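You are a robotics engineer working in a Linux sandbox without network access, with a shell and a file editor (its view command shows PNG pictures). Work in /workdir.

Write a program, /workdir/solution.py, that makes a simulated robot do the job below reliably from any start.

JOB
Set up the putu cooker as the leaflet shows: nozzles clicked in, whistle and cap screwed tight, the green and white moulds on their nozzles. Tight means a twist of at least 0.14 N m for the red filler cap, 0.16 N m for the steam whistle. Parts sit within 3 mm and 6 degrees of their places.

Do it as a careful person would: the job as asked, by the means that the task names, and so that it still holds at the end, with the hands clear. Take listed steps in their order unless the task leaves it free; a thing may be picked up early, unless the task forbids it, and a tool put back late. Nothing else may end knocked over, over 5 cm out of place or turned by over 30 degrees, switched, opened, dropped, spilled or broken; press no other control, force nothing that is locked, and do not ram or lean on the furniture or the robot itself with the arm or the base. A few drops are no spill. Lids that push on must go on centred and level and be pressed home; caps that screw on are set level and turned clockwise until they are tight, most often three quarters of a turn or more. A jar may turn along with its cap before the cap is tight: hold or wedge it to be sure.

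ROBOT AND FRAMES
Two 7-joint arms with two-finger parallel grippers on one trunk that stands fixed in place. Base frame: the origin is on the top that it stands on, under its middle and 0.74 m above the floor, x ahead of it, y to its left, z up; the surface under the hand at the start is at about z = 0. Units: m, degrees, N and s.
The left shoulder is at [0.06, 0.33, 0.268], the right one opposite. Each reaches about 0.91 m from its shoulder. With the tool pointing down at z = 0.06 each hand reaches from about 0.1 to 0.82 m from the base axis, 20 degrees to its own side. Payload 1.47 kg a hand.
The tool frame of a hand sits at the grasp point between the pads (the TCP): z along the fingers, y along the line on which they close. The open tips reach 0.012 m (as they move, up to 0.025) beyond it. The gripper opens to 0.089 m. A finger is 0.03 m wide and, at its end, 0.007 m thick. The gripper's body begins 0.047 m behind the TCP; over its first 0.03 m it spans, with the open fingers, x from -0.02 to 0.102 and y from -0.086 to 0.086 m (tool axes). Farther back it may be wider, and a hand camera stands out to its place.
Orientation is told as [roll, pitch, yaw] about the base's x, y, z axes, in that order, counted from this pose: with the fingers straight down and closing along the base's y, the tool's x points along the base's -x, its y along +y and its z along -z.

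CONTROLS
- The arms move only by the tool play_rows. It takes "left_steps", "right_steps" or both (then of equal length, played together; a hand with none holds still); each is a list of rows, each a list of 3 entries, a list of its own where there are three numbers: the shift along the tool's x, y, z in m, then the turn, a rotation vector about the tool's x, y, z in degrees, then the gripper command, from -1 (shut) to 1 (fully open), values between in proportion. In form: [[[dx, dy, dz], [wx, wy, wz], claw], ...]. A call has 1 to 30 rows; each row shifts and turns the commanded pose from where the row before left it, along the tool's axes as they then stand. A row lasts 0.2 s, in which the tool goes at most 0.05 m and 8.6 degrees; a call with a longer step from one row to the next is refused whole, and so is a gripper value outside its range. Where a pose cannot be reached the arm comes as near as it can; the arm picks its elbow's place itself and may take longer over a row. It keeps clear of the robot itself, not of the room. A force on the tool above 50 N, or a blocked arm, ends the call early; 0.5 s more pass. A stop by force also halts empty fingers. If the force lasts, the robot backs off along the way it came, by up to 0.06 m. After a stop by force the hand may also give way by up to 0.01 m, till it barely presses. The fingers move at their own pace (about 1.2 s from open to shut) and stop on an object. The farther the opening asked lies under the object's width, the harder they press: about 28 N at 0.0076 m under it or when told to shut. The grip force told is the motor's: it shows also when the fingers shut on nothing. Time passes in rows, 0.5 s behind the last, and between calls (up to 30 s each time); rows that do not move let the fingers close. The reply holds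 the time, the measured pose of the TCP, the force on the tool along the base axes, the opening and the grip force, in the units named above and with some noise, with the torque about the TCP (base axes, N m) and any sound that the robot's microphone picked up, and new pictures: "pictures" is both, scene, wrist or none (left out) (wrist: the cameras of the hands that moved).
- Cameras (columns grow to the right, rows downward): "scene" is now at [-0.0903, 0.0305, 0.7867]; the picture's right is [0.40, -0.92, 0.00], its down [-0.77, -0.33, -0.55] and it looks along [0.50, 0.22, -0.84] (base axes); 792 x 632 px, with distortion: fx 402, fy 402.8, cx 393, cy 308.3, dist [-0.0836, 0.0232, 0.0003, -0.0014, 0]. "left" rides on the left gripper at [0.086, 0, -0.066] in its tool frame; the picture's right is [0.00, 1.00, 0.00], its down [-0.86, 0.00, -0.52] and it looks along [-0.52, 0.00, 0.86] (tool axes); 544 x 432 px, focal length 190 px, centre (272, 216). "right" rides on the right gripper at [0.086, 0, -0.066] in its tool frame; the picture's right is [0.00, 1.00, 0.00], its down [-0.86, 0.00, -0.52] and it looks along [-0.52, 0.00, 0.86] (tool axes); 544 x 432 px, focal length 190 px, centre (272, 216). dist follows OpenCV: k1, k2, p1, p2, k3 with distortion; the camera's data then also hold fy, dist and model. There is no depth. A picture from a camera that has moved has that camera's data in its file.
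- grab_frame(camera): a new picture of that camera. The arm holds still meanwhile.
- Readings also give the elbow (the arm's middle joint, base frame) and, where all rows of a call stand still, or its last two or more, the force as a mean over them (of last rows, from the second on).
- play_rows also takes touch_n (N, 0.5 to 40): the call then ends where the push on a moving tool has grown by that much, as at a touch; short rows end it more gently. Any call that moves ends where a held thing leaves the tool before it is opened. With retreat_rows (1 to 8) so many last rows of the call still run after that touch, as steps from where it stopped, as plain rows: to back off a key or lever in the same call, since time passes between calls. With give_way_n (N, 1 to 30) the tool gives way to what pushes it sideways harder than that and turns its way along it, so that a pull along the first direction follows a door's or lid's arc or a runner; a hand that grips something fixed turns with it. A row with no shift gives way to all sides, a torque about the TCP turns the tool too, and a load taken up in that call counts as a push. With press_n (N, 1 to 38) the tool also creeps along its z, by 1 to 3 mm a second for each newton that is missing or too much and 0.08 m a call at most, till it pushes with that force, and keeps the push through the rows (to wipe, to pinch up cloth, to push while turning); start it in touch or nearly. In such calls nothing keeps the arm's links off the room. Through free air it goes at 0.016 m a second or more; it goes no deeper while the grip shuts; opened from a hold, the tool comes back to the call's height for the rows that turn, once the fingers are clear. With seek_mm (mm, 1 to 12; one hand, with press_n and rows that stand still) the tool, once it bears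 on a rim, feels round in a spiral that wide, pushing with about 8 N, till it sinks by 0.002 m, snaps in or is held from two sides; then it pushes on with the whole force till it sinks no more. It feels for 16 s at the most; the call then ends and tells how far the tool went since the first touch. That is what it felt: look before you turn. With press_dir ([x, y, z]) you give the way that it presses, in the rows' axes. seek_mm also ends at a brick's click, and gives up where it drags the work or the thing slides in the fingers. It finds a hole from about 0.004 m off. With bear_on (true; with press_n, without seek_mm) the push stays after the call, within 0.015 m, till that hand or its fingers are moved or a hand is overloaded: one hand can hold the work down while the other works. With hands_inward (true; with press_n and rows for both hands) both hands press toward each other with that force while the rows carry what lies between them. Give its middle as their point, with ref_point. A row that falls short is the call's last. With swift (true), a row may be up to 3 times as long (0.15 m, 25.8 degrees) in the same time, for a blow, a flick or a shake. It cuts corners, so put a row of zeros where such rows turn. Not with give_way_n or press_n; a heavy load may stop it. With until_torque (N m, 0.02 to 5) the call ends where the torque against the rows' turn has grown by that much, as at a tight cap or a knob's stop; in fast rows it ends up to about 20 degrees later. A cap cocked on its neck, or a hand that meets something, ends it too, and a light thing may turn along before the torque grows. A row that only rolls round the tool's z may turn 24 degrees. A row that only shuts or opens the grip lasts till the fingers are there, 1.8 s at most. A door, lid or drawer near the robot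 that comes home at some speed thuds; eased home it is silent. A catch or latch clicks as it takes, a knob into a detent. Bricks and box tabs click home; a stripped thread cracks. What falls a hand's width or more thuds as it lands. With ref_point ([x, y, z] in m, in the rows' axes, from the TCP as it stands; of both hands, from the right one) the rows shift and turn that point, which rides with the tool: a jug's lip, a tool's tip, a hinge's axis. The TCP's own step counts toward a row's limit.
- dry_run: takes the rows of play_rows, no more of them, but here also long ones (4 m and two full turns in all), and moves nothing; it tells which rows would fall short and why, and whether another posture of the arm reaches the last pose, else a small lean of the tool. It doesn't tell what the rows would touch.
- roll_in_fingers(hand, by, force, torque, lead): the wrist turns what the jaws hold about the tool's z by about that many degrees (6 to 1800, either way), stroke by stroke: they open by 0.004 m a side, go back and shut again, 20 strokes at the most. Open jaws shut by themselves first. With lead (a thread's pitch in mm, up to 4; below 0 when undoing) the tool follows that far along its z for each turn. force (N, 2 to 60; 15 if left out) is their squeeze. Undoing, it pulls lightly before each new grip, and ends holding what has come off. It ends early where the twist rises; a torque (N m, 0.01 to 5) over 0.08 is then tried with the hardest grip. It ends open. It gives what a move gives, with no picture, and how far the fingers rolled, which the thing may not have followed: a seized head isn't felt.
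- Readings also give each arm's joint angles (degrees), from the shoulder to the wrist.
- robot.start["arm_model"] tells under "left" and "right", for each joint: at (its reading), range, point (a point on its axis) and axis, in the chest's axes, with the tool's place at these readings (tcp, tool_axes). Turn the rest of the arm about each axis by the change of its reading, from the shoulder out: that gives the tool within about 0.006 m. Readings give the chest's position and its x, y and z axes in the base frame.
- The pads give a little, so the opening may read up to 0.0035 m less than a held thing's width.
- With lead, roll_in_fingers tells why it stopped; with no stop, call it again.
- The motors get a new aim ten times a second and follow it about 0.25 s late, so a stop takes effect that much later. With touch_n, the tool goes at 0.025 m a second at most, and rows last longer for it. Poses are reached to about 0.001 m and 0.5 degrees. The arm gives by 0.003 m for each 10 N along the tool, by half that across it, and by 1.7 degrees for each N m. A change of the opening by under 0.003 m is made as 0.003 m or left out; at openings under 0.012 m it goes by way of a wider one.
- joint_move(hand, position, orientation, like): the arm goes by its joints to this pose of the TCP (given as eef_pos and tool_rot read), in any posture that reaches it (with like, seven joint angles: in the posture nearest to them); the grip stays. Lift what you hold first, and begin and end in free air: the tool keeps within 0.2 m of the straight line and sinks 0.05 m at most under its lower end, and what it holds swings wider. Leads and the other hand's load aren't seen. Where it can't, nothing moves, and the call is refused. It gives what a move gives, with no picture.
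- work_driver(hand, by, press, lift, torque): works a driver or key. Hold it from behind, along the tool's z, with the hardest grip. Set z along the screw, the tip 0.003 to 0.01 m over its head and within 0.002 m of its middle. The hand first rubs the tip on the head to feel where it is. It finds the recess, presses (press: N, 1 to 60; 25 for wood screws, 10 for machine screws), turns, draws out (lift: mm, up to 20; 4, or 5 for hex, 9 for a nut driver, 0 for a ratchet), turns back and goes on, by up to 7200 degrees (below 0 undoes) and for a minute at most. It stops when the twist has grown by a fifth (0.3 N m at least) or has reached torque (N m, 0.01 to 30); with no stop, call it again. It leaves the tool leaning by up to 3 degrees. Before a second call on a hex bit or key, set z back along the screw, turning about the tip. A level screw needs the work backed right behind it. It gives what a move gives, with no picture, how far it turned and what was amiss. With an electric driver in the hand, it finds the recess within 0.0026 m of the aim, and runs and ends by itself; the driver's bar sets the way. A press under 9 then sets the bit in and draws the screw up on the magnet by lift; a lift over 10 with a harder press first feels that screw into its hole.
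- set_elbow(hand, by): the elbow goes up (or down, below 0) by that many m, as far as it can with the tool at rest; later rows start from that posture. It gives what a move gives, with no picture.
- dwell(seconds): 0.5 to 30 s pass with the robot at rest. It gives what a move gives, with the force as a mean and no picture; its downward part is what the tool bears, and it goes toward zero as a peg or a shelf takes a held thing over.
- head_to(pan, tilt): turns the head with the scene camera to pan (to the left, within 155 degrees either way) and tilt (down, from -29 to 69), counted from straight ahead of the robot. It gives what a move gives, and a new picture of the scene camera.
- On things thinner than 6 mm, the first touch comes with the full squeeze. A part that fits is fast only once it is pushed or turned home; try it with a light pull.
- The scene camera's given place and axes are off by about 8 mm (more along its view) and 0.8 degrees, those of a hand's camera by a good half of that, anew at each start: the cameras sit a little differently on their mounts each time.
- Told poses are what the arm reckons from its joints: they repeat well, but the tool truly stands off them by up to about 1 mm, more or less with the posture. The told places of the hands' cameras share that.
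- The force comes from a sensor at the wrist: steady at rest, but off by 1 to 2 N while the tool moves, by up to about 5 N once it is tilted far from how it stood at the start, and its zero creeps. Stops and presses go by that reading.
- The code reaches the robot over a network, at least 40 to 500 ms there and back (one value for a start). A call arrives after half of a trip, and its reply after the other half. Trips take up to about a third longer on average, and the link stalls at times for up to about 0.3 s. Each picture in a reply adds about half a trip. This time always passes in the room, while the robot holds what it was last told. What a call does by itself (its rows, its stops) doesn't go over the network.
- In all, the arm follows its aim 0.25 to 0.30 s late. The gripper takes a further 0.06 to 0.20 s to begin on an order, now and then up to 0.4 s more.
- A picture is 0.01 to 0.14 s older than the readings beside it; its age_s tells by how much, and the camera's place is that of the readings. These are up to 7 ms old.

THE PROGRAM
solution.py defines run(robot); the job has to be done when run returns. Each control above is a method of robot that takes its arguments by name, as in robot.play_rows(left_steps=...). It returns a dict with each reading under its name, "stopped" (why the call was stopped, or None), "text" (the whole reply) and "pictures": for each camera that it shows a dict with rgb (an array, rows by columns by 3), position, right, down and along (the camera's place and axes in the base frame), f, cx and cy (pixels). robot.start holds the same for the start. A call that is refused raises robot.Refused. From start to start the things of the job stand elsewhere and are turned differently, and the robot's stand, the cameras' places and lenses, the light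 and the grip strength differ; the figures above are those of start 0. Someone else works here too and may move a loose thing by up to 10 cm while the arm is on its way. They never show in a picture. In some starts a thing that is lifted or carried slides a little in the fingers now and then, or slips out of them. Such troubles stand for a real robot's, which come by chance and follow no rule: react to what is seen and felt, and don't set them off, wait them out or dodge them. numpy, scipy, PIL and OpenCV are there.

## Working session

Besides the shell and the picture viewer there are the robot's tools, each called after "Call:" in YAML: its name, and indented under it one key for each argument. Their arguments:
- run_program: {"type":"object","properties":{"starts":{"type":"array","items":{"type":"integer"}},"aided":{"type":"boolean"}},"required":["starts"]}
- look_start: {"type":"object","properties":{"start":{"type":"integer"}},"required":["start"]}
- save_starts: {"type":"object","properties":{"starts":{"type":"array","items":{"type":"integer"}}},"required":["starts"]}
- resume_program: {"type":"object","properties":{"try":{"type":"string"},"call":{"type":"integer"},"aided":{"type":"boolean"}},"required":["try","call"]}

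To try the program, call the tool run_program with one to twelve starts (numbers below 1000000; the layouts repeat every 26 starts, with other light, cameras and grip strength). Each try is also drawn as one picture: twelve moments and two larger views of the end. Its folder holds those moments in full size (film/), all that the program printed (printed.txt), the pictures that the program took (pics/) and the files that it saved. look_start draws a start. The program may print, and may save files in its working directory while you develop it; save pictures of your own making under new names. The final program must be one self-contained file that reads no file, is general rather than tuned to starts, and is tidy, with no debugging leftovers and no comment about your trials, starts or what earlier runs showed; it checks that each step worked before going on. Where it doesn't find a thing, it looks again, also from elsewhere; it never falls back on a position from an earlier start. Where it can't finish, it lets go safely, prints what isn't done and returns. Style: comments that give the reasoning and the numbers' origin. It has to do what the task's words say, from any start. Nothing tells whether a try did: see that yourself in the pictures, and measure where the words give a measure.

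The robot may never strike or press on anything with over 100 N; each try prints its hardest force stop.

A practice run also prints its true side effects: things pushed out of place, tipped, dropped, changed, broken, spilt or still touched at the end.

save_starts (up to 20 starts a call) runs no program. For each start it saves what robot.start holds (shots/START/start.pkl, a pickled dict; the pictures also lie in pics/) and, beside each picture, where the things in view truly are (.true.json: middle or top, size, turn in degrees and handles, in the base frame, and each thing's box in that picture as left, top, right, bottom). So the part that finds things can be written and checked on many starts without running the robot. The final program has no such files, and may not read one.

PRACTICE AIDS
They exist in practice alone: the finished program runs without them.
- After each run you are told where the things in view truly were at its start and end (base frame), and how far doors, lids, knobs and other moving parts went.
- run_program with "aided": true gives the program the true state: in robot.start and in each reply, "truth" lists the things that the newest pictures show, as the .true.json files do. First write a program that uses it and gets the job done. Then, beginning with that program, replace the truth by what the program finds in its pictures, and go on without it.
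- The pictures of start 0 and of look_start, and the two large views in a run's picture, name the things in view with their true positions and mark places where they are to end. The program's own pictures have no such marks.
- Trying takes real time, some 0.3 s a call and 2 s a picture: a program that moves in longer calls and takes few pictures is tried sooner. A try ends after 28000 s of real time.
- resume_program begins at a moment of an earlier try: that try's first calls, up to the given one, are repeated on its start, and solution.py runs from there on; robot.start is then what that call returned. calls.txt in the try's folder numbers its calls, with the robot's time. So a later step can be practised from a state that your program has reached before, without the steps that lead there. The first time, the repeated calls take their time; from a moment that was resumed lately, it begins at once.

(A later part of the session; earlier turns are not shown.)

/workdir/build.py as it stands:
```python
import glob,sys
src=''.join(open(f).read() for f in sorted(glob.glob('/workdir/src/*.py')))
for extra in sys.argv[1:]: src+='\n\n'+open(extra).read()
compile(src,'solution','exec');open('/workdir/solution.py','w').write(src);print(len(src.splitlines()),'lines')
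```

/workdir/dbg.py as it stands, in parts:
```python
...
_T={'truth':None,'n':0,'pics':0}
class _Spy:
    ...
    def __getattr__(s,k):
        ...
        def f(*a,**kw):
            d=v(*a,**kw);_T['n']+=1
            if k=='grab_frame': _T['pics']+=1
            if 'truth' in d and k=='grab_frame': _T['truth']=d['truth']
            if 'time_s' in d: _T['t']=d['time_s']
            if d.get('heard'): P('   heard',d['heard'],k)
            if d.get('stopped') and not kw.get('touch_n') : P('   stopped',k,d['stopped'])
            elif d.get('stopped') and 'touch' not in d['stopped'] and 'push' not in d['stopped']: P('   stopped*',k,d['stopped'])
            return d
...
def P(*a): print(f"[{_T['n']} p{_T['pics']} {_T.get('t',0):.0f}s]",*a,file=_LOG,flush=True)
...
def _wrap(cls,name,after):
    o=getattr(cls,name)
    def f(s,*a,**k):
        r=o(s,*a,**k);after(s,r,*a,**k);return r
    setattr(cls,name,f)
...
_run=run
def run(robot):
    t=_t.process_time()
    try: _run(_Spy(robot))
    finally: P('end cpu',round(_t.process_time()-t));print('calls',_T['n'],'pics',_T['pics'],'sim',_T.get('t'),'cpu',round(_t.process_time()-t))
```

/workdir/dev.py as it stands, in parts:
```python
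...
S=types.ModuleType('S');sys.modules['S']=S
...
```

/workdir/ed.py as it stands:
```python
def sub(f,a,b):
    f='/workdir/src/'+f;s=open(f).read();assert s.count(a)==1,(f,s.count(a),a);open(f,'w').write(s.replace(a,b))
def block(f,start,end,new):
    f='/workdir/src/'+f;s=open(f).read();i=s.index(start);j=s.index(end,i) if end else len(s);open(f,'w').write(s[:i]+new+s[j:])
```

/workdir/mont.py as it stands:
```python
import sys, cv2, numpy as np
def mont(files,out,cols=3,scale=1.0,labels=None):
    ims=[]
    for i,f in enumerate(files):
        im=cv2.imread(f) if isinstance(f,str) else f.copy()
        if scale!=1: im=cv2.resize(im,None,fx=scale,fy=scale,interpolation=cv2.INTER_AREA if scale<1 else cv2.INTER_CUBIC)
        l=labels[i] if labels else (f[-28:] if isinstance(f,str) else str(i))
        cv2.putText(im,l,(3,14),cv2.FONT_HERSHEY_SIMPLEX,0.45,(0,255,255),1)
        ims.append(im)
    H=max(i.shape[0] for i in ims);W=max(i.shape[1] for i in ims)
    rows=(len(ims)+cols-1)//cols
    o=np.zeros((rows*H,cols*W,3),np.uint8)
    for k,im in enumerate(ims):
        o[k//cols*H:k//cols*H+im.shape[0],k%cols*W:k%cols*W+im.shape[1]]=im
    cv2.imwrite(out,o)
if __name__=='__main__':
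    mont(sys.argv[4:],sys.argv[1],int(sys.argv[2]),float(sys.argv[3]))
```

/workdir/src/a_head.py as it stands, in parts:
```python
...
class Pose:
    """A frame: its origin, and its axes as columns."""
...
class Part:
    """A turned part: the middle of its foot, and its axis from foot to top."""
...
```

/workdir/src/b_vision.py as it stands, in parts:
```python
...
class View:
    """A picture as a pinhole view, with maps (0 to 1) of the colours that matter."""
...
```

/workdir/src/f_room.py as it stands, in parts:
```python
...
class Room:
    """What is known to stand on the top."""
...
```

```bash
cd /workdir; cut -c1-210 runs/012_start8/log.txt; echo; grep -v "touch" runs/012_start1/log.txt | cut -c1-200 | head -40
```

```text
[25 p9 42s] calibrate left True [ 0.0016  0.003   0.0002 -0.0013  0.007   0.0028]
[34 p13 66s] survey B[0.2381 0.4787] -88.21 err[-0.9 -0.3] back 0.415 [('green mould', [0.216, 0.259, 0.043], 0), ('white mould', [0.295, 0.261, 0.044], 0), ('white mould', [0.298, 0.181, 0.042], 0), ('green mo
[44 p16 83s] found cap [0.1271 0.6544 0.018 ] 0 err[-0.9 -0.6 -1. ] tilt 0.0/0
[53 p17 103s]  closed left w 0.0356 pitch 10 lean 10 err[-1.  -0.6 -1. ] tilt 0.0/0 [-78.  -6.  -0. 166. -10.  11.  20.]
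[60 p18 115s]  sight () False dfoot [-0.5 -0.  -0. ] dpitch 0.1 err[-0.1 -0.1  0.1] tilt 0.2/0 B[0.2381 0.4787] -88.21 err[-0.9 -0.3]
[70 p21 133s]  sight () False dfoot [-0.6 -0.   0.1] dpitch 0.3 err[ 0.1  0.2 -0.8] tilt 0.1/0 B[0.2381 0.4788] -88.22 err[-0.9 -0.2]
[72 p21 138s]    stopped* play_rows stopped in row 11 (left hand): the force on the tool changed by as much as was asked; the commanded pose now lies on the row's line, as far along as the tool got
[72 p21 138s]   touch 3 False foot 0.0933 [ 0.3 -0.2  0.7]
[80 p23 149s]  inspect cap 0.0929 err[-0.6 -0.6  0. ] tilt 0.0/0 B[0.2386 0.4785] -88.53 err[ 0.6 -0.5]
[86 p23 160s] SETBACK cap the robot refused a move: it found no way there; nothing moved @ ['screw_down', 'come_over', 'travel', '<genexpr>', 'swing']
[96 p25 176s]  inspect cap 0.0927 err[-0.6 -0.6 -0.1] tilt 0.0/0 B[0.2385 0.4784] -88.53 err[ 0.5 -0.6]
[102 p25 188s] SETBACK cap the robot refused a move: it found no way there; nothing moved @ ['screw_down', 'come_over', 'travel', '<genexpr>', 'swing']
[112 p27 205s]  inspect cap 0.0927 err[-0.7 -0.5 -0.2] tilt 0.0/0 B[0.2384 0.4785] -88.53 err[ 0.4 -0.5]
[141 p28 342s]    stopped roll_in_fingers the twist at the wrist rose to the torque asked for
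[141 p28 342s]  rolled [100.0, 100.0, 100.0, 100.0, 100.0, 100.0, 100.0, 100.0, 100.0, 0.0] [0.1993 0.4062 0.1102] the twist at the wrist rose to the torque asked for [0.05, 0.04, 0.0]
[153 p30 361s]  inspect cap 0.0853 err[ 0.  -0.8 -0.5] tilt 0.0/0 B[0.2374 0.4781] -88.72 err[ 0.4 -0.9]
[163 p33 378s] found whistle [0.2301 0.6935 0.021 ] 97 err[-0.9 -0.5 -0. ] tilt 96.8/96
[170 p34 393s]  closed left w 0.0156 pitch 70 lean 27 err[-0.9 -0.4 -0.2] tilt 96.9/96 [-69.  25.   1. 115.   6.  66.  10.]
[177 p35 405s]  sight () False dfoot [ 0.   0.1 -0. ] dpitch 0.2 err[-0.3  0.3  0.6] tilt 0.4/1 B[0.2374 0.4781] -88.72 err[ 0.4 -0.9]
[188 p38 423s]  sight () False dfoot [-0.1  0.1 -0.2] dpitch 0.2 err[-0.6  1.   0.7] tilt 0.0/0 B[0.2368 0.4785] -88.80 err[-0.2 -0.5]
[190 p38 427s]    stopped* play_rows stopped in row 10 (left hand): the force on the tool changed by as much as was asked; the commanded pose now lies on the row's line, as far along as the tool got
[190 p38 427s]   touch 3 False foot 0.1027 [ 0.1 -0.6 -1. ]
[191 p38 430s]    stopped* play_rows stopped in row 11 (left hand): the force on the tool changed by as much as was asked; the commanded pose now lies on the row's line, as far along as the tool got
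[191 p38 430s]   touch 5 False foot 0.0953 [ 0.2 -0.4  0.6]
[200 p40 443s]  inspect whistle 0.0961 err[-1.3 -0.2  1. ] tilt 0.0/0 B[0.2368 0.4787] -88.63 err[-1.2 -0.3]
[227 p41 586s]    stopped roll_in_fingers the twist at the wrist rose to the torque asked for
[227 p41 586s]  rolled [100.0, 100.0, 100.0, 100.0, 100.0, 100.0, 100.0, 100.0, 100.0, 100.0, 62.0] [0.2841 0.4078 0.1115] the twist at the wrist rose to the torque asked for [0.01, 0.08, 0.01]
[237 p43 601s]  inspect whistle 0.0922 err[-1.3 -0.2  1.1] tilt 0.0/0 B[0.2369 0.4787] -88.72 err[-1.1 -0.3]
[245 p46 616s] found nozzle [0.1772 0.785  0.0272] 36 err[-0.8  0.   0.2] tilt 36.3/35
[252 p47 631s]  closed left w 0.0228 pitch -10 lean 26 err[-0.9 -0.1  0.2] tilt 36.3/35 [-64.  12.  -9. 139. -61.  20. 104.]
[257 p48 639s]  sight () False dfoot [-0.8 -0.2 -0.1] dpitch -0.6 err[-0.7 -0.3  0. ] tilt 0.5/2 B[0.2369 0.4787] -88.72 err[-1.1 -0.3]
[266 p51 654s]  sight () False dfoot [-1.1 -0.3 -0.1] dpitch -0.8 err[-0.7 -0.5 -0.5] tilt 0.4/2 B[0.2368 0.4784] -88.90 err[-1.2 -0.6]
[268 p51 658s]    stopped* play_rows stopped in row 11 (left hand): the force on the tool changed by as much as was asked; the commanded pose now lies on the row's line, as far along as the tool got
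[268 p51 658s]   touch 3 False foot 0.0973 [-0.3  0.1 -0.3]
[269 p51 662s]    stopped* play_rows stopped in row 17 (left hand): the force on the tool changed by as much as was asked; the commanded pose now lies on the row's line, as far along as the tool got
[269 p51 662s]   touch 20 False foot 0.0905 [ 1.   2.2 -1.3]
[270 p51 667s]    stopped* play_rows stopped in row 18 (left hand): the force on the tool changed by as much as was asked; the commanded pose now lies on the row's line, as far along as the tool got
[270 p51 667s]   touch 30 False foot 0.0868 [-0.4  0.4  0. ]
[271 p51 671s]    stopped* play_rows stopped in row 15 (left hand): the force on the tool changed by as much as was asked; the commanded pose now lies on the row's line, as far along as the tool got
[271 p51 671s]   touch 39 False foot 0.0867 [-0.5 -0.6  0.8]
[279 p53 684s]  inspect nozzle 0.0922 err[-1. -2.  1.] tilt 0.0/5 B[0.2365 0.4782] -88.88 err[-1.5  0.2]
[285 p53 698s]  closed left w 0.0224 pitch 0 lean 0 err[-1. -2.  1.] tilt 0.0/5 [-47. -24.   1. 157.   0.  48. 134.]
[286 p53 701s]    stopped* play_rows stopped in row 13 (left hand): the force on the tool changed by as much as was asked; the commanded pose now lies on the row's line, as far along as the tool got
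[286 p53 701s]   touch 20 False foot 0.0906 [2.4 0.1 0. ]
[287 p53 705s]    heard snap play_rows
[287 p53 705s]    stopped* play_rows stopped in row 17 (left hand): the force on the tool changed by as much as was asked; the commanded pose now lies on the row's line, as far along as the tool got
[287 p53 705s]   touch 30 False foot 0.0868 [ 3.8 -0.2  0.4]
[294 p55 716s] SETBACK nozzle it doesn't stand on its station @ ['f', 'inspect']
[302 p58 731s] found nozzle [0.2758 0.5516 0.1066] 0 err[-1.2 -0.4  0.6] tilt 0.0/4
[310 p59 749s]  closed left w 0.0228 pitch 0 lean 0 err[-1.1 -0.3  0.5] tilt 0.0/4 [-44. -23.  -1. 157.  -0.  46. -75.]
[311 p59 751s]    heard pop play_rows
[313 p60 754s]  sight () False dfoot [-0.4 -0.3 -0. ] dpitch 0.2 err[-0.8 -0.1 -1. ] tilt 0.4/3 B[0.2364 0.48  ] -91.50 err[0.4 3. ]
[321 p63 768s]  sight () False dfoot [-0.5 -0.4  0.2] dpitch 0.9 err[-0.9 -0.1  0.2] tilt 0.7/3 B[0.2354 0.4765] -88.42 err[-0.6 -0.5]
[323 p63 772s]    stopped* play_rows stopped in row 11 (left hand): the force on the tool changed by as much as was asked; the commanded pose now lies on the row's line, as far along as the tool got
[323 p63 772s]   touch 3 False foot 0.0971 [-2.7  1.4  0.9]
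[324 p63 777s]    stopped* play_rows stopped in row 18 (left hand): the force on the tool changed by as much as was asked; the commanded pose now lies on the row's line, as far along as the tool got
[324 p63 777s]   touch 20 False foot 0.0885 [ 1.2  2.4 -2.3]
[325 p63 781s]    heard snap play_rows
[325 p63 781s]    stopped* play_rows stopped in row 17 (left hand): the force on the tool changed by as much as was asked; the commanded pose now lies on the row's line, as far along as the tool got
[325 p63 781s]   touch 30 False foot 0.0865 [-0.1  2.5 -0.1]
[333 p65 795s]  inspect nozzle 0.088 err[-1.1 -1.   0.8] tilt 0.0/4 B[0.235  0.4768] -88.31 err[-1.  -0.2]
[341 p68 808s] found nozzle [0.0344 0.7425 0.0183] 0 err[-0.6 -0.5 -0.7] tilt 0.0/0
[348 p69 823s]  closed left w 0.0232 pitch 0 lean 0 err[-0.6 -0.6 -0.7] tilt 0.0/0 [-84.  10. -10. 141.   4.  30.   9.]
[354 p70 832s]  sight () True dfoot [-0.2 -0.1 -0.1] dpitch -1.0 err[-1.2  0.2 -0.4] tilt 1.1/1 B[0.2353 0.4764] -88.50 err[-0.7 -0.6]
[356 p70 836s]    stopped* play_rows stopped in row 11 (left hand): the force on the tool changed by as much as was asked; the commanded pose now lies on the row's line, as far along as the tool got
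[356 p70 836s]   touch 3 False foot 0.0959 [ 0.6  0.1 -1. ]
[357 p70 840s]    stopped* play_rows stopped in row 16 (left hand): the force on the tool changed by as much as was asked; the commanded pose now lies on the row's line, as far along as the tool got
[357 p70 840s]   touch 20 False foot 0.0903 [0.3 0.3 0. ]
[358 p70 845s]    heard snap play_rows
[358 p70 845s]    stopped* play_rows stopped in row 19 (left hand): the force on the tool changed by as much as was asked; the commanded pose now lies on the row's line, as far along as the tool got
[358 p70 845s]   touch 30 False foot 0.0849 [0.3 0.  0.3]
[365 p72 856s]  inspect nozzle 0.0871 err[-0.7  0.1 -0.1] tilt 0.0/1 B[0.2354 0.4769] -88.36 err[-0.6 -0.1]
[386 p75 888s] found nozzle [0.3396 0.8602 0.0187] 0 err[-2.4 -0.8 -0.3] tilt 0.0/0
[399 p76 914s]  closed left w 0.0232 pitch 0 lean 0 err[-2.3 -0.9 -0.1] tilt 0.0/0 [-61.  38.  -1.  95.   1.  47. 117.]
[404 p77 920s]  sight () False dfoot [-1.3 -0.1  0.1] dpitch 0.1 err[-0.4  0.1  0.6] tilt 0.1/0 B[0.2354 0.4769] -88.36 err[-0.6 -0.1]
[412 p80 936s]  sight () False dfoot [-1.9 -0.3  0.4] dpitch 0.6 err[-0.9 -0.1  0.3] tilt 0.7/1 B[0.2354 0.4764] -88.52 err[-0.6 -0.6]
[414 p80 940s]    stopped* play_rows stopped in row 10 (left hand): the force on the tool changed by as much as was asked; the commanded pose now lies on the row's line, as far along as the tool got
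[414 p80 940s]   touch 3 False foot 0.098 [ 0.  -0.3  0. ]
[415 p80 944s]    stopped* play_rows stopped in row 15 (left hand): the force on the tool changed by as much as was asked; the commanded pose now lies on the row's line, as far along as the tool got
[415 p80 944s]   touch 20 False foot 0.0916 [-1.  -0.4  0.4]
[416 p80 949s]    heard snap play_rows
[416 p80 949s]    stopped* play_rows stopped in row 19 (left hand): the force on the tool changed by as much as was asked; the commanded pose now lies on the row's line, as far along as the tool got
[416 p80 949s]   touch 30 False foot 0.0858 [-0.8 -1.5 -0.3]
[423 p82 960s]  inspect nozzle 0.0876 err[-0.6 -1.   0.4] tilt 0.0/2 B[0.2351 0.4761] -88.57 err[-0.9 -0.9]
[432 p85 976s] found nozzle [0.089  0.913  0.0181] 0 err[-1.  -1.  -0.9] tilt 0.0/0
[438 p86 987s]  closed left w 0.0232 pitch 0 lean 0 err[-1.  -1.1 -1. ] tilt 0.0/0 [-84.  35.  -3. 100.   3.  44.  91.]
[443 p87 994s]  sight () True dfoot [-0.3  0.1 -0.1] dpitch -0.2 err[ 0.2 -0.3 -0. ] tilt 0.2/0 B[0.2352 0.476 ] -88.99 err[-0.8 -1. ]
[445 p87 998s]    stopped* play_rows stopped in row 11 (left hand): the force on the tool changed by as much as was asked; the commanded pose now lies on the row's line, as far along as the tool got
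[445 p87 998s]   touch 3 False foot 0.0967 [ 1.1 -0.6 -0.5]
[446 p87 1003s]    heard snap play_rows
[446 p87 1003s]    stopped* play_rows stopped in row 19 (left hand): the force on the tool changed by as much as was asked; the commanded pose now lies on the row's line, as far along as the tool got
[446 p87 1003s]   touch 20 False foot 0.0869 [ 0.1 -1.9  0.2]
[453 p89 1013s]  inspect nozzle 0.0871 err[-0.5  0.  -0.1] tilt 0.0/1 B[0.2355 0.476 ] -88.70 err[-0.5 -1. ]
[466 p92 1035s] found white mould [0.2963 0.2619 0.0408] 0 err[-0.7 -0.1 -1.2] tilt 0.0/0
[472 p93 1049s]  closed left w 0.0348 pitch 0 lean 0 err[-0.9 -0.2 -1.3] tilt 0.0/0 [ 14. -28.   2. 172.   2.  36. 150.]
[480 p94 1062s]  sight () False dfoot [-0.4 -0.1 -0.1] dpitch -0.4 err[-0.2  0.6 -1.4] tilt 0.3/0 B[0.2355 0.476 ] -88.70 err[-0.5 -1. ]
[488 p97 1076s]  sight () False dfoot [-0.9 -0.4  0.1] dpitch -0.1 err[-1.  -0.5 -1.2] tilt 0.4/1 B[0.2355 0.4765] -88.58 err[-0.5 -0.5]
[490 p97 1082s]    stopped* play_rows stopped in row 14 (left hand): the force on the tool changed by as much as was asked; the commanded pose now lies on the row's line, as far along as the tool got
[490 p97 1082s]   touch 3 False foot 0.1037 [ 0.  -0.6  0.3]
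[498 p99 1095s]  inspect white mould 0.104 err[-1.9 -0.8 -1.7] tilt 0.0/0 B[0.2347 0.4763] -88.72 err[-1.3 -0.7]
[507 p102 1110s] found green mould [0.2164 0.2588 0.0407] 0 err[-0.6 -0.2 -1.3] tilt 0.0/0
[514 p103 1125s]  closed left w 0.0348 pitch -10 lean 10 err[-0.4  0.1 -1.3] tilt 0.0/0 [ 28. -41.   0. 178.  -4.  53. -15.]
[520 p104 1134s]  sight () True dfoot [-0.4  0.1  0.5] dpitch 0.2 err[-0.8  0.7 -1.7] tilt 0.2/0 B[0.2356 0.4766] -88.43 err[-0.4 -0.4]
[522 p104 1139s]    stopped* play_rows stopped in row 14 (left hand): the force on the tool changed by as much as was asked; the commanded pose now lies on the row's line, as far along as the tool got
[522 p104 1139s]   touch 3 False foot 0.1031 [ 0.1 -0.2  0.2]
[530 p106 1152s]  inspect green mould 0.103 err[-1.2  0.4 -1.7] tilt 0.0/0 B[0.2359 0.4766] -88.84 err[-0.1 -0.4]
[538 p109 1165s] found green mould [0.2193 0.1793 0.0404] 0 err[-0.7  0.3 -1.6] tilt 0.0/0
[544 p110 1178s]  closed left w 0.036 pitch 0 lean 0 err[-0.7  0.3 -1.6] tilt 0.0/0 [  45.  -37.   -2.  177.   -2.   39. -135.]
[552 p111 1191s]  sight () True dfoot [ 0.5 -0.2 -0. ] dpitch -0.8 err[-1.  -0.4 -1.1] tilt 0.7/0 B[0.2358 0.4746] -88.78 err[-0.2 -2.4]
[554 p111 1197s]    stopped* play_rows stopped in row 14 (left hand): the force on the tool changed by as much as was asked; the commanded pose now lies on the row's line, as far along as the tool got
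[554 p111 1197s]   touch 3 False foot 0.1036 [-0.6 -1.   1. ]
[561 p113 1208s]  inspect green mould 0.1037 err[-0.2 -0.3 -1. ] tilt 0.0/0 B[0.2354 0.4757] -88.70 err[-0.6 -1.3]
[575 p116 1230s] found white mould [0.2992 0.182  0.0402] 0 err[-0.8  0.  -1.8] tilt 0.0/0
[587 p117 1254s]  closed left w 0.036 pitch 0 lean 0 err[-0.9 -0.  -1.8] tilt 0.0/0 [  34.  -19.   -2.  166.   -1.   33. -147.]
[594 p118 1267s]  sight () True dfoot [ 0.8 -0.2 -0.4] dpitch -0.9 err[-0.9 -0.3 -1.2] tilt 1.1/0 B[0.2365 0.4757] -88.26 err[ 0.5 -1.3]
[596 p118 1272s]    stopped* play_rows stopped in row 12 (left hand): the force on the tool changed by as much as was asked; the commanded pose now lies on the row's line, as far along as the tool got
[596 p118 1272s]   touch 3 False foot 0.1166 [ 0.3 -0.3 -0.2]
[597 p118 1276s]    stopped* play_rows stopped in row 17 (left hand): the force on the tool changed by as much as was asked; the commanded pose now lies on the row's line, as far along as the tool got
[597 p118 1276s]   touch 5 False foot 0.1033 [-0.4 -0.5  1. ]
[604 p120 1286s]  inspect white mould 0.1033 err[-1.1 -0.4 -1.4] tilt 0.0/1 B[0.2359 0.4755] -88.78 err[-0.1 -1.5]
[606 p120 1291s] end cpu 55

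[26 p9 43s] calibrate left True [-0.0046  0.0059 -0.0002 -0.0042 -0.0014 -0.0003]
[35 p13 65s] survey B[0.3491 0.0355] -91.47 err[ 0.1 -0.5] back 0.553 [('green mould', [0.386, -0.199, 0.043], 0), ('white mould', [0.466, -0.196, 0.043], 0), ('white mould', [0.469, -0.276, 0.041], 0
[44 p16 80s] found cap [0.3778 0.2272 0.0187] 0 err[-0.2 -0.8 -0.3] tilt 0.0/0
[50 p17 92s]  closed left w 0.0364 pitch 0 lean 0 err[-0.3 -0.8 -0.2] tilt 0.0/0 [ 18.  -3.   0. 157.   0.  26. 123.]
[56 p18 103s]  sight () False dfoot [ 0.4 -0.   0.5] dpitch -0.5 err[0.3 0.2 0.1] tilt 0.4/0 B[0.3491 0.0355] -91.47 err[ 0.1 -0.5]
[63 p21 114s]  sight () False dfoot [0.3 0.1 0.5] dpitch -0.5 err[ 0.2 -0.1 -0.3] tilt 0.2/1 B[0.3492 0.0355] -91.46 err[ 0.2 -0.5]
[65 p21 119s]    stopped* play_rows stopped in row 11 (left hand): the force on the tool changed by as much as was asked; the commanded pose now lies on the row's line, as far along as the tool got
[86 p26 154s] calibrate right True [-0.0007  0.0004  0.0023  0.0036  0.0095  0.0034]
[91 p28 162s]  inspect cap 0.0926 err[-0.  -0.2 -0.3] tilt 0.0/0 B[0.3488 0.0357] -91.45 err[-0.2 -0.3]
[109 p29 257s]    stopped roll_in_fingers the twist at the wrist rose to the torque asked for
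[109 p29 257s]  rolled [100.0, 100.0, 100.0, 100.0, 100.0, 100.0, 46.0] [ 0.3046 -0.0351  0.1097] the twist at the wrist rose to the torque asked for [0.06, -0.03, 0.0]
[116 p31 268s]  inspect cap 0.0874 err[-0.6  0.2 -0.5] tilt 0.0/0 B[0.348  0.0346] -92.12 err[-1.  -0.4]
[128 p34 292s] found whistle [0.3781 0.4559 0.0184] 82 err[ 0.1 -0.1  1.4] tilt 82.4/83
[134 p35 304s]  closed left w 0.016 pitch 60 lean 23 err[-0.  -0.1  1.1] tilt 82.8/83 [-16.  -3.   0. 159. -59.  24. -63.]
[142 p36 316s]  sight () False dfoot [0.2 0.1 0.2] dpitch -0.2 err[-0.2  0.7  0.2] tilt 0.3/0 B[0.348  0.0346] -92.12 err[-1.  -0.4]
[157 p39 339s]  sight () False dfoot [0.4 0.2 0.6] dpitch -0.5 err[-0.1  1.   1. ] tilt 0.3/0 B[0.3484 0.0343] -92.22 err[-0.6 -0.7]
[159 p39 343s]    stopped* play_rows stopped in row 12 (left hand): the force on the tool changed by as much as was asked; the commanded pose now lies on the row's line, as far along as the tool got
[177 p41 376s]  inspect whistle 0.0957 err[-0.4 -0.5  0.6] tilt 0.0/0 B[0.3482 0.0342] -92.19 err[-0.8  0.2]
[206 p42 526s]    stopped roll_in_fingers the twist at the wrist rose to the torque asked for
[206 p42 526s]  rolled [100.0, 100.0, 100.0, 100.0, 100.0, 100.0, 100.0, 100.0, 100.0, 100.0, 100.0, 9.0] [ 0.3915 -0.0395  0.1113] the twist at the wrist rose to the torque asked for [-0.01, -0.06, -
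[215 p44 541s]  inspect whistle 0.0923 err[-0.5 -0.4  1.2] tilt 0.0/0 B[0.3479 0.0342] -92.04 err[-1.1  0.2]
[229 p47 568s] found nozzle [0.2673 0.2284 0.0287] 0 err[-0.7 -0.6 -0.3] tilt 0.0/0
[236 p48 584s]  closed left w 0.0232 pitch 0 lean 0 err[-0.7 -0.6 -0.2] tilt 0.0/0 [ 26. -28.   0. 176.   0.  31. 101.]
[241 p49 591s]  sight () True dfoot [ 0.1  0.2 -0.2] dpitch -0.6 err[-0.3 -0.7 -0.3] tilt 0.7/0 B[0.3483 0.0339] -92.30 err[-0.7 -0.1]
[243 p49 595s]    stopped* play_rows stopped in row 11 (left hand): the force on the tool changed by as much as was asked; the commanded pose now lies on the row's line, as far along as the tool got
[244 p49 599s]    stopped* play_rows stopped in row 17 (left hand): the force on the tool changed by as much as was asked; the commanded pose now lies on the row's line, as far along as the tool got
[245 p49 604s]    heard snap play_rows
[245 p49 604s]    stopped* play_rows stopped in row 20 (left hand): the force on the tool changed by as much as was asked; the commanded pose now lies on the row's line, as far along as the tool got
[252 p51 615s]  inspect nozzle 0.0875 err[-0.4 -0.7  0.3] tilt 0.0/0 B[0.3489 0.0339] -92.22 err[-0.1 -0.1]
[266 p54 636s] found nozzle [0.485  0.2795 0.0285] 0 err[-0.  -0.5 -0.5] tilt 0.0/0
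[277 p55 659s]  closed left w 0.0228 pitch 0 lean 0 err[-0.  -0.5 -0.4] tilt 0.0/0 [  11.   10.   -4.  137.    1.   33. -159.]
[283 p56 671s]  sight () True dfoot [-0.  -0.   0.3] dpitch 0.2 err[-0.2  0.3  0.7] tilt 0.1/1 B[0.3482 0.0336] -92.31 err[-0.8 -0.4]
[285 p56 675s]    stopped* play_rows stopped in row 11 (left hand): the force on the tool changed by as much as was asked; the commanded pose now lies on the row's line, as far along as the tool got
[286 p56 679s]    stopped* play_rows stopped in row 19 (left hand): the force on the tool changed by as much as was asked; the commanded pose now lies on the row's line, as far along as the tool got
[287 p56 684s]    heard snap play_rows
[287 p56 684s]    stopped* play_rows stopped in row 21 (left hand): the force on the tool changed by as much as was asked; the commanded pose now lies on the row's line, as far along as the tool got
[295 p58 698s]  inspect nozzle 0.0878 err[-0.1  0.   0.6] tilt 0.0/3 B[0.3489 0.0336] -92.28 err[-0.1 -0.4]
[305 p61 714s] found nozzle [0.3202 0.3409 0.0276] 35 err[ 0.2 -0.1  0.6] tilt 34.9/35
[311 p62 725s]  closed left w 0.0228 pitch -10 lean 25 err[ 0.2 -0.2  0.6] tilt 35.0/35 [ 13. -21.  -2. 174. -54.  32. 122.]
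[317 p63 733s]  sight () True dfoot [0.3 0.2 0.5] dpitch 0.8 err[ 0.6 -0.3  1.3] tilt 0.9/1 B[0.3492 0.0336] -92.31 err[ 0.2 -0.4]
```

View /workdir/runs/012_start1/film.png

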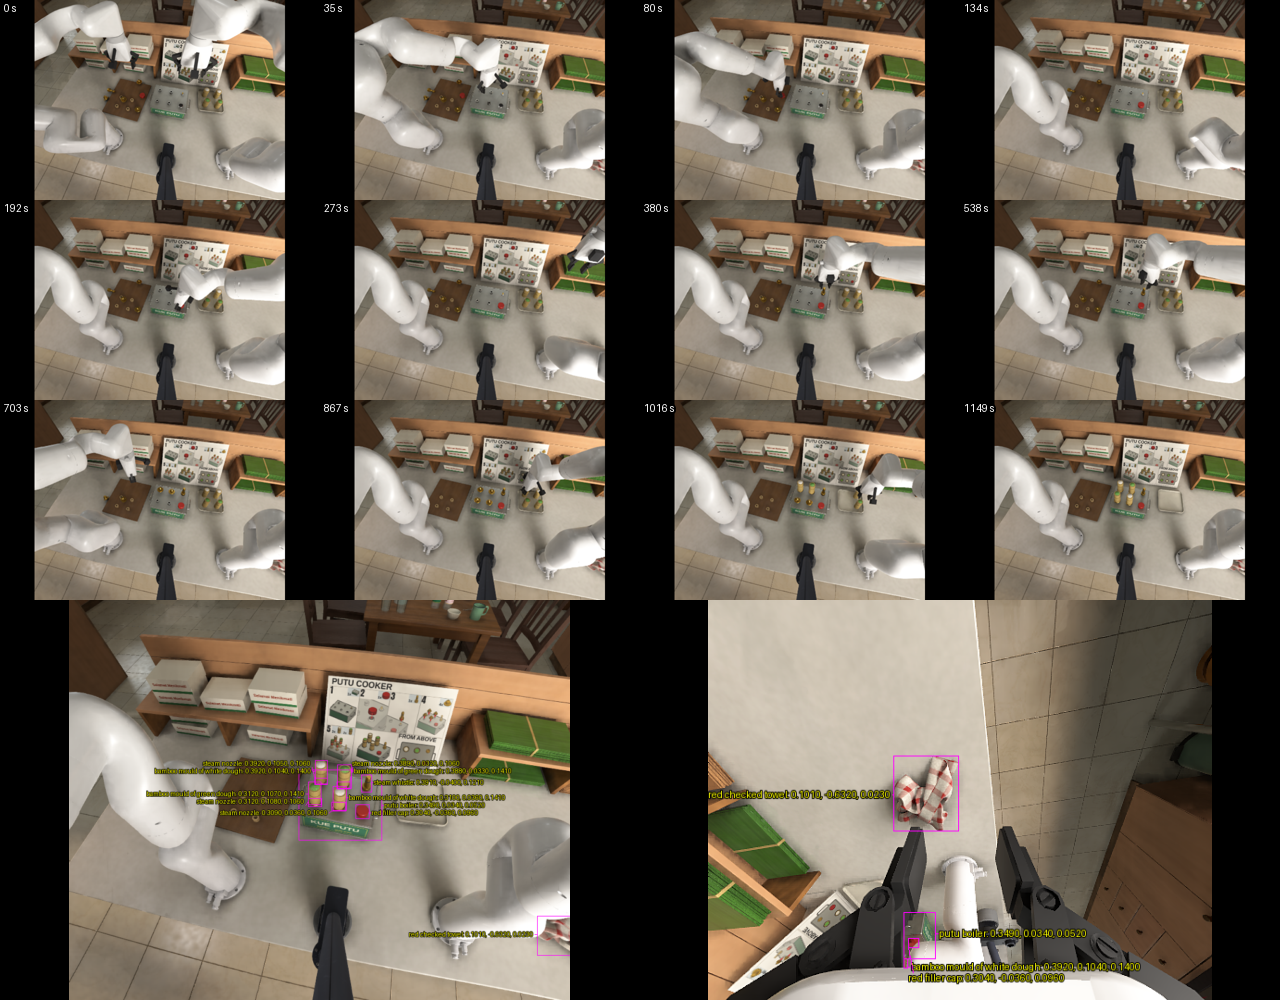

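```bash
cd /workdir && cp solution.py /tmp/sol_v1.py
sed -n '80,125p' runs/012_start8/calls.txt | cut -c1-260; ls runs/012_start8/pics | head -8;  ls runs/012_start8/pics | wc -l
```

```text
80 149.6 s grab_frame
81 151.0 s play_rows
82 152.7 s joint_move
83 154.5 s joint_move
84 156.2 s joint_move
85 157.8 s joint_move
86 159.5 s joint_move
87 162.2 s dwell
88 163.8 s joint_move
89 165.5 s joint_move
90 167.1 s joint_move
91 168.9 s joint_move
92 170.6 s joint_move
93 170.8 s grab_frame
94 173.3 s joint_move
95 175.7 s joint_move
96 176.0 s grab_frame
97 177.4 s play_rows
98 179.5 s joint_move
99 181.7 s joint_move
100 183.9 s joint_move
101 186.0 s joint_move
102 188.1 s joint_move
103 190.7 s dwell
104 192.4 s joint_move
105 194.3 s joint_move
106 196.1 s joint_move
107 197.8 s joint_move
108 199.5 s joint_move
109 199.8 s grab_frame
110 202.3 s joint_move
111 204.6 s joint_move
112 204.9 s grab_frame
113 206.4 s play_rows
114 208.5 s joint_move
115 210.6 s joint_move
116 212.7 s joint_move
117 214.7 s joint_move
118 216.8 s joint_move
119 218.2 s joint_move
120 218.5 s grab_frame
121 219.8 s play_rows
122 223.8 s play_rows
123 232.0 s roll_in_fingers
124 235.5 s play_rows
125 243.7 s roll_in_fingers
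000_left.json
000_left.png
000_right.json
000_right.png
000_scene.json
000_scene.png
007_left.json
007_left.png
246
```

```bash
cd /workdir && cat runs/012_start8/pics/007_left.json | tr -d '\n ' | cut -c1-600; echo; df -h /workdir | tail -1; du -sh runs/012_start8; python3 - <<'EOF'
s=open('dbg.py').read()
s=s.replace("""            d=v(*a,**kw);_T['n']+=1
""","""            _T['n']+=1
            try: d=v(*a,**kw)
            except s._r.Refused as e: P('   REFUSED',k,e,np.round(kw.get('like',0)),'from',_T['job'].arm.joints.round());raise
""")
s=s.replace("""            elif d.get('stopped') and 'touch' not in d['stopped'] and 'push' not in d['stopped']:""","""            elif d.get('stopped') and 'as much as was asked' not in d['stopped']:""")
s=s.replace("_R=[]","""_V=[]
def _pp(p): return None if p is None else (p.kind,p.foot,p.axis,p.dough)
def _po(p): return None if p is None else (p.p,p.R)
def _view(s,r):
    room=_T['job'].room
    _V.append(dict(n=_T['n'],hand=s.hand,pose=_po(s.pose),w=s.width,mount=s.mount,held=_pp(s.held),boiler=_po(room.boiler),board=_po(room.board),back=room.back,
        loose=[_pp(p) for p in room.loose],fitted=[_pp(p) for p in room.fitted],truth=_T['truth'],by=[f.name for f in _tb.extract_stack()[-7:-2] if f.name!='f']))
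_wrap(Arm,'view',_view)
_wrap(Job,'__init__',lambda s,r,robot:_T.update(job=s))
_R=[]""")
s=s.replace("""    try: _run(_Spy(robot))
    finally: P(""","""    try:
        _run(_Spy(robot))
        for v in _V[-2:]:
            if v['truth']: P('final',[(t['name'][-11:],t['tilt'],t['foot_top_z'][0]) for t in v['truth'] if t['name'].startswith(('steam','red f','bamboo'))])
    finally: _pk.dump(_V,open('views.pkl','wb'));P(""")
open('dbg.py','w').write(s)
open('dev.py','a').write('''
def _part(t): return None if t is None else S.Part(*t)
def _pose(t): return None if t is None else S.Pose(*t)
def rundir(r): return glob.glob(f'/workdir/runs/{r}*')[0]
def runviews(r): return pickle.load(open(rundir(r)+'/views.pkl','rb'))
def rview(r,d):
    f=f"{rundir(r)}/pics/{d['n']:03d}_{d['hand']}";j=json.load(open(f+'.json'));j=dict(j.get('camera',j)) if isinstance(j.get('camera'),dict) else j
    j['rgb']=cv2.imread(f+'.png')[:,:,::-1];return S.View(j,d['mount'],S.Pose(*d['pose']),d['w'])
def rroom(d):
    room=S.Room([np.array([.06,.33,.268]),np.array([.06,-.33,.268])]);room.boiler=_pose(d['boiler']);room.board=_pose(d['board']);room.back=d['back']
    room.loose=[_part(p) for p in d['loose']];room.fitted=[_part(p) for p in d['fitted']];return room
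''')
EOF
python3 - <<'EOF'
import sys;sys.path.insert(0,'/workdir')
from mont import mont
import glob
fs=[]
for r,ns in (('012_start8',(60,179,259,356,406,482)),('012_start1',(56,142,241))):
    for n in ns: fs+=glob.glob(f'/workdir/runs/{r}/pics/{n:03d}_*.png')
print(fs);mont(fs,'/workdir/m.png',3,.9)
EOF
```

```text
{"position":[0.035,0.5658,0.4175],"right":[-0.8672,0.4981,0.0021],"down":[0.4264,0.74,0.5201],"along":[0.2574,0.4518,-0.8541],"f":190.2,"cx":272.0,"cy":216.0,"age_s":0.044}

/dev/vda        252G  2.2G   79G   3% /
43M	runs/012_start8
['/workdir/runs/012_start1/pics/056_left.png']
```

View /workdir/m.png

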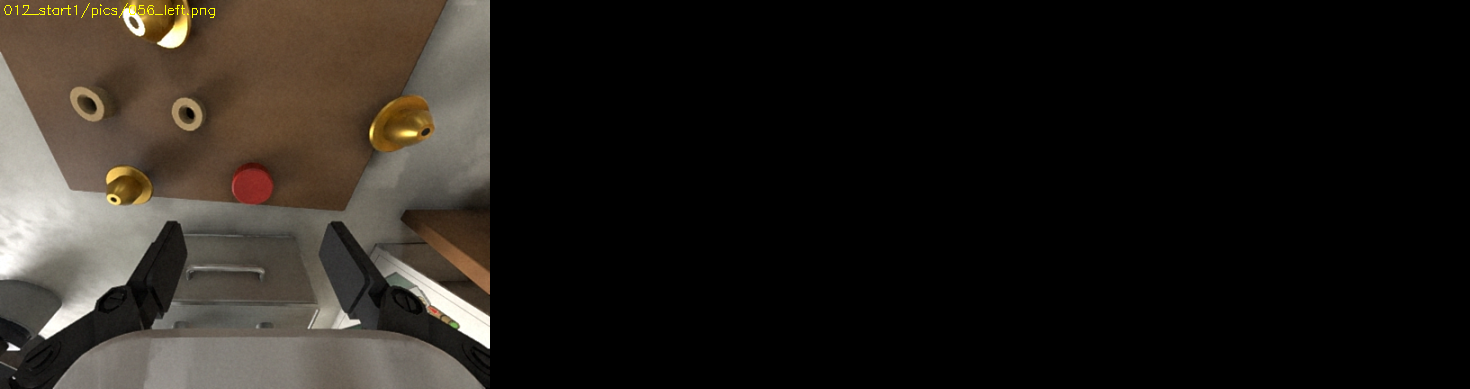

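```bash
cd /workdir && python3 - <<'EOF'
s=open('dev.py').read()
s=s.replace('''f=f"{rundir(r)}/pics/{d['n']:03d}_{d['hand']}";j=json.load(open(f+'.json'));j=dict(j.get('camera',j)) if isinstance(j.get('camera'),dict) else j''','''f=pics(r)[d['k']-1][:-4];j=json.load(open(f+'.json'))''')
s+='''def pics(r): return sorted((f for f in glob.glob(rundir(r)+'/pics/*.png') if '/000_' not in f),key=lambda f:int(f.split('/')[-1].split('_')[0]))
'''
open('dev.py','w').write(s)
s=open('dbg.py').read().replace("dict(n=_T['n'],","dict(n=_T['n'],k=_T['pics'],");open('dbg.py','w').write(s)
from dev import *
fs=[pics('012_start8')[k-1] for k in (18,35,48,70,77,94)]+[pics('012_start1')[k-1] for k in (18,36,49)]
mont(fs,'m.png',3,.9)
EOF
```

```text
(no output)
```

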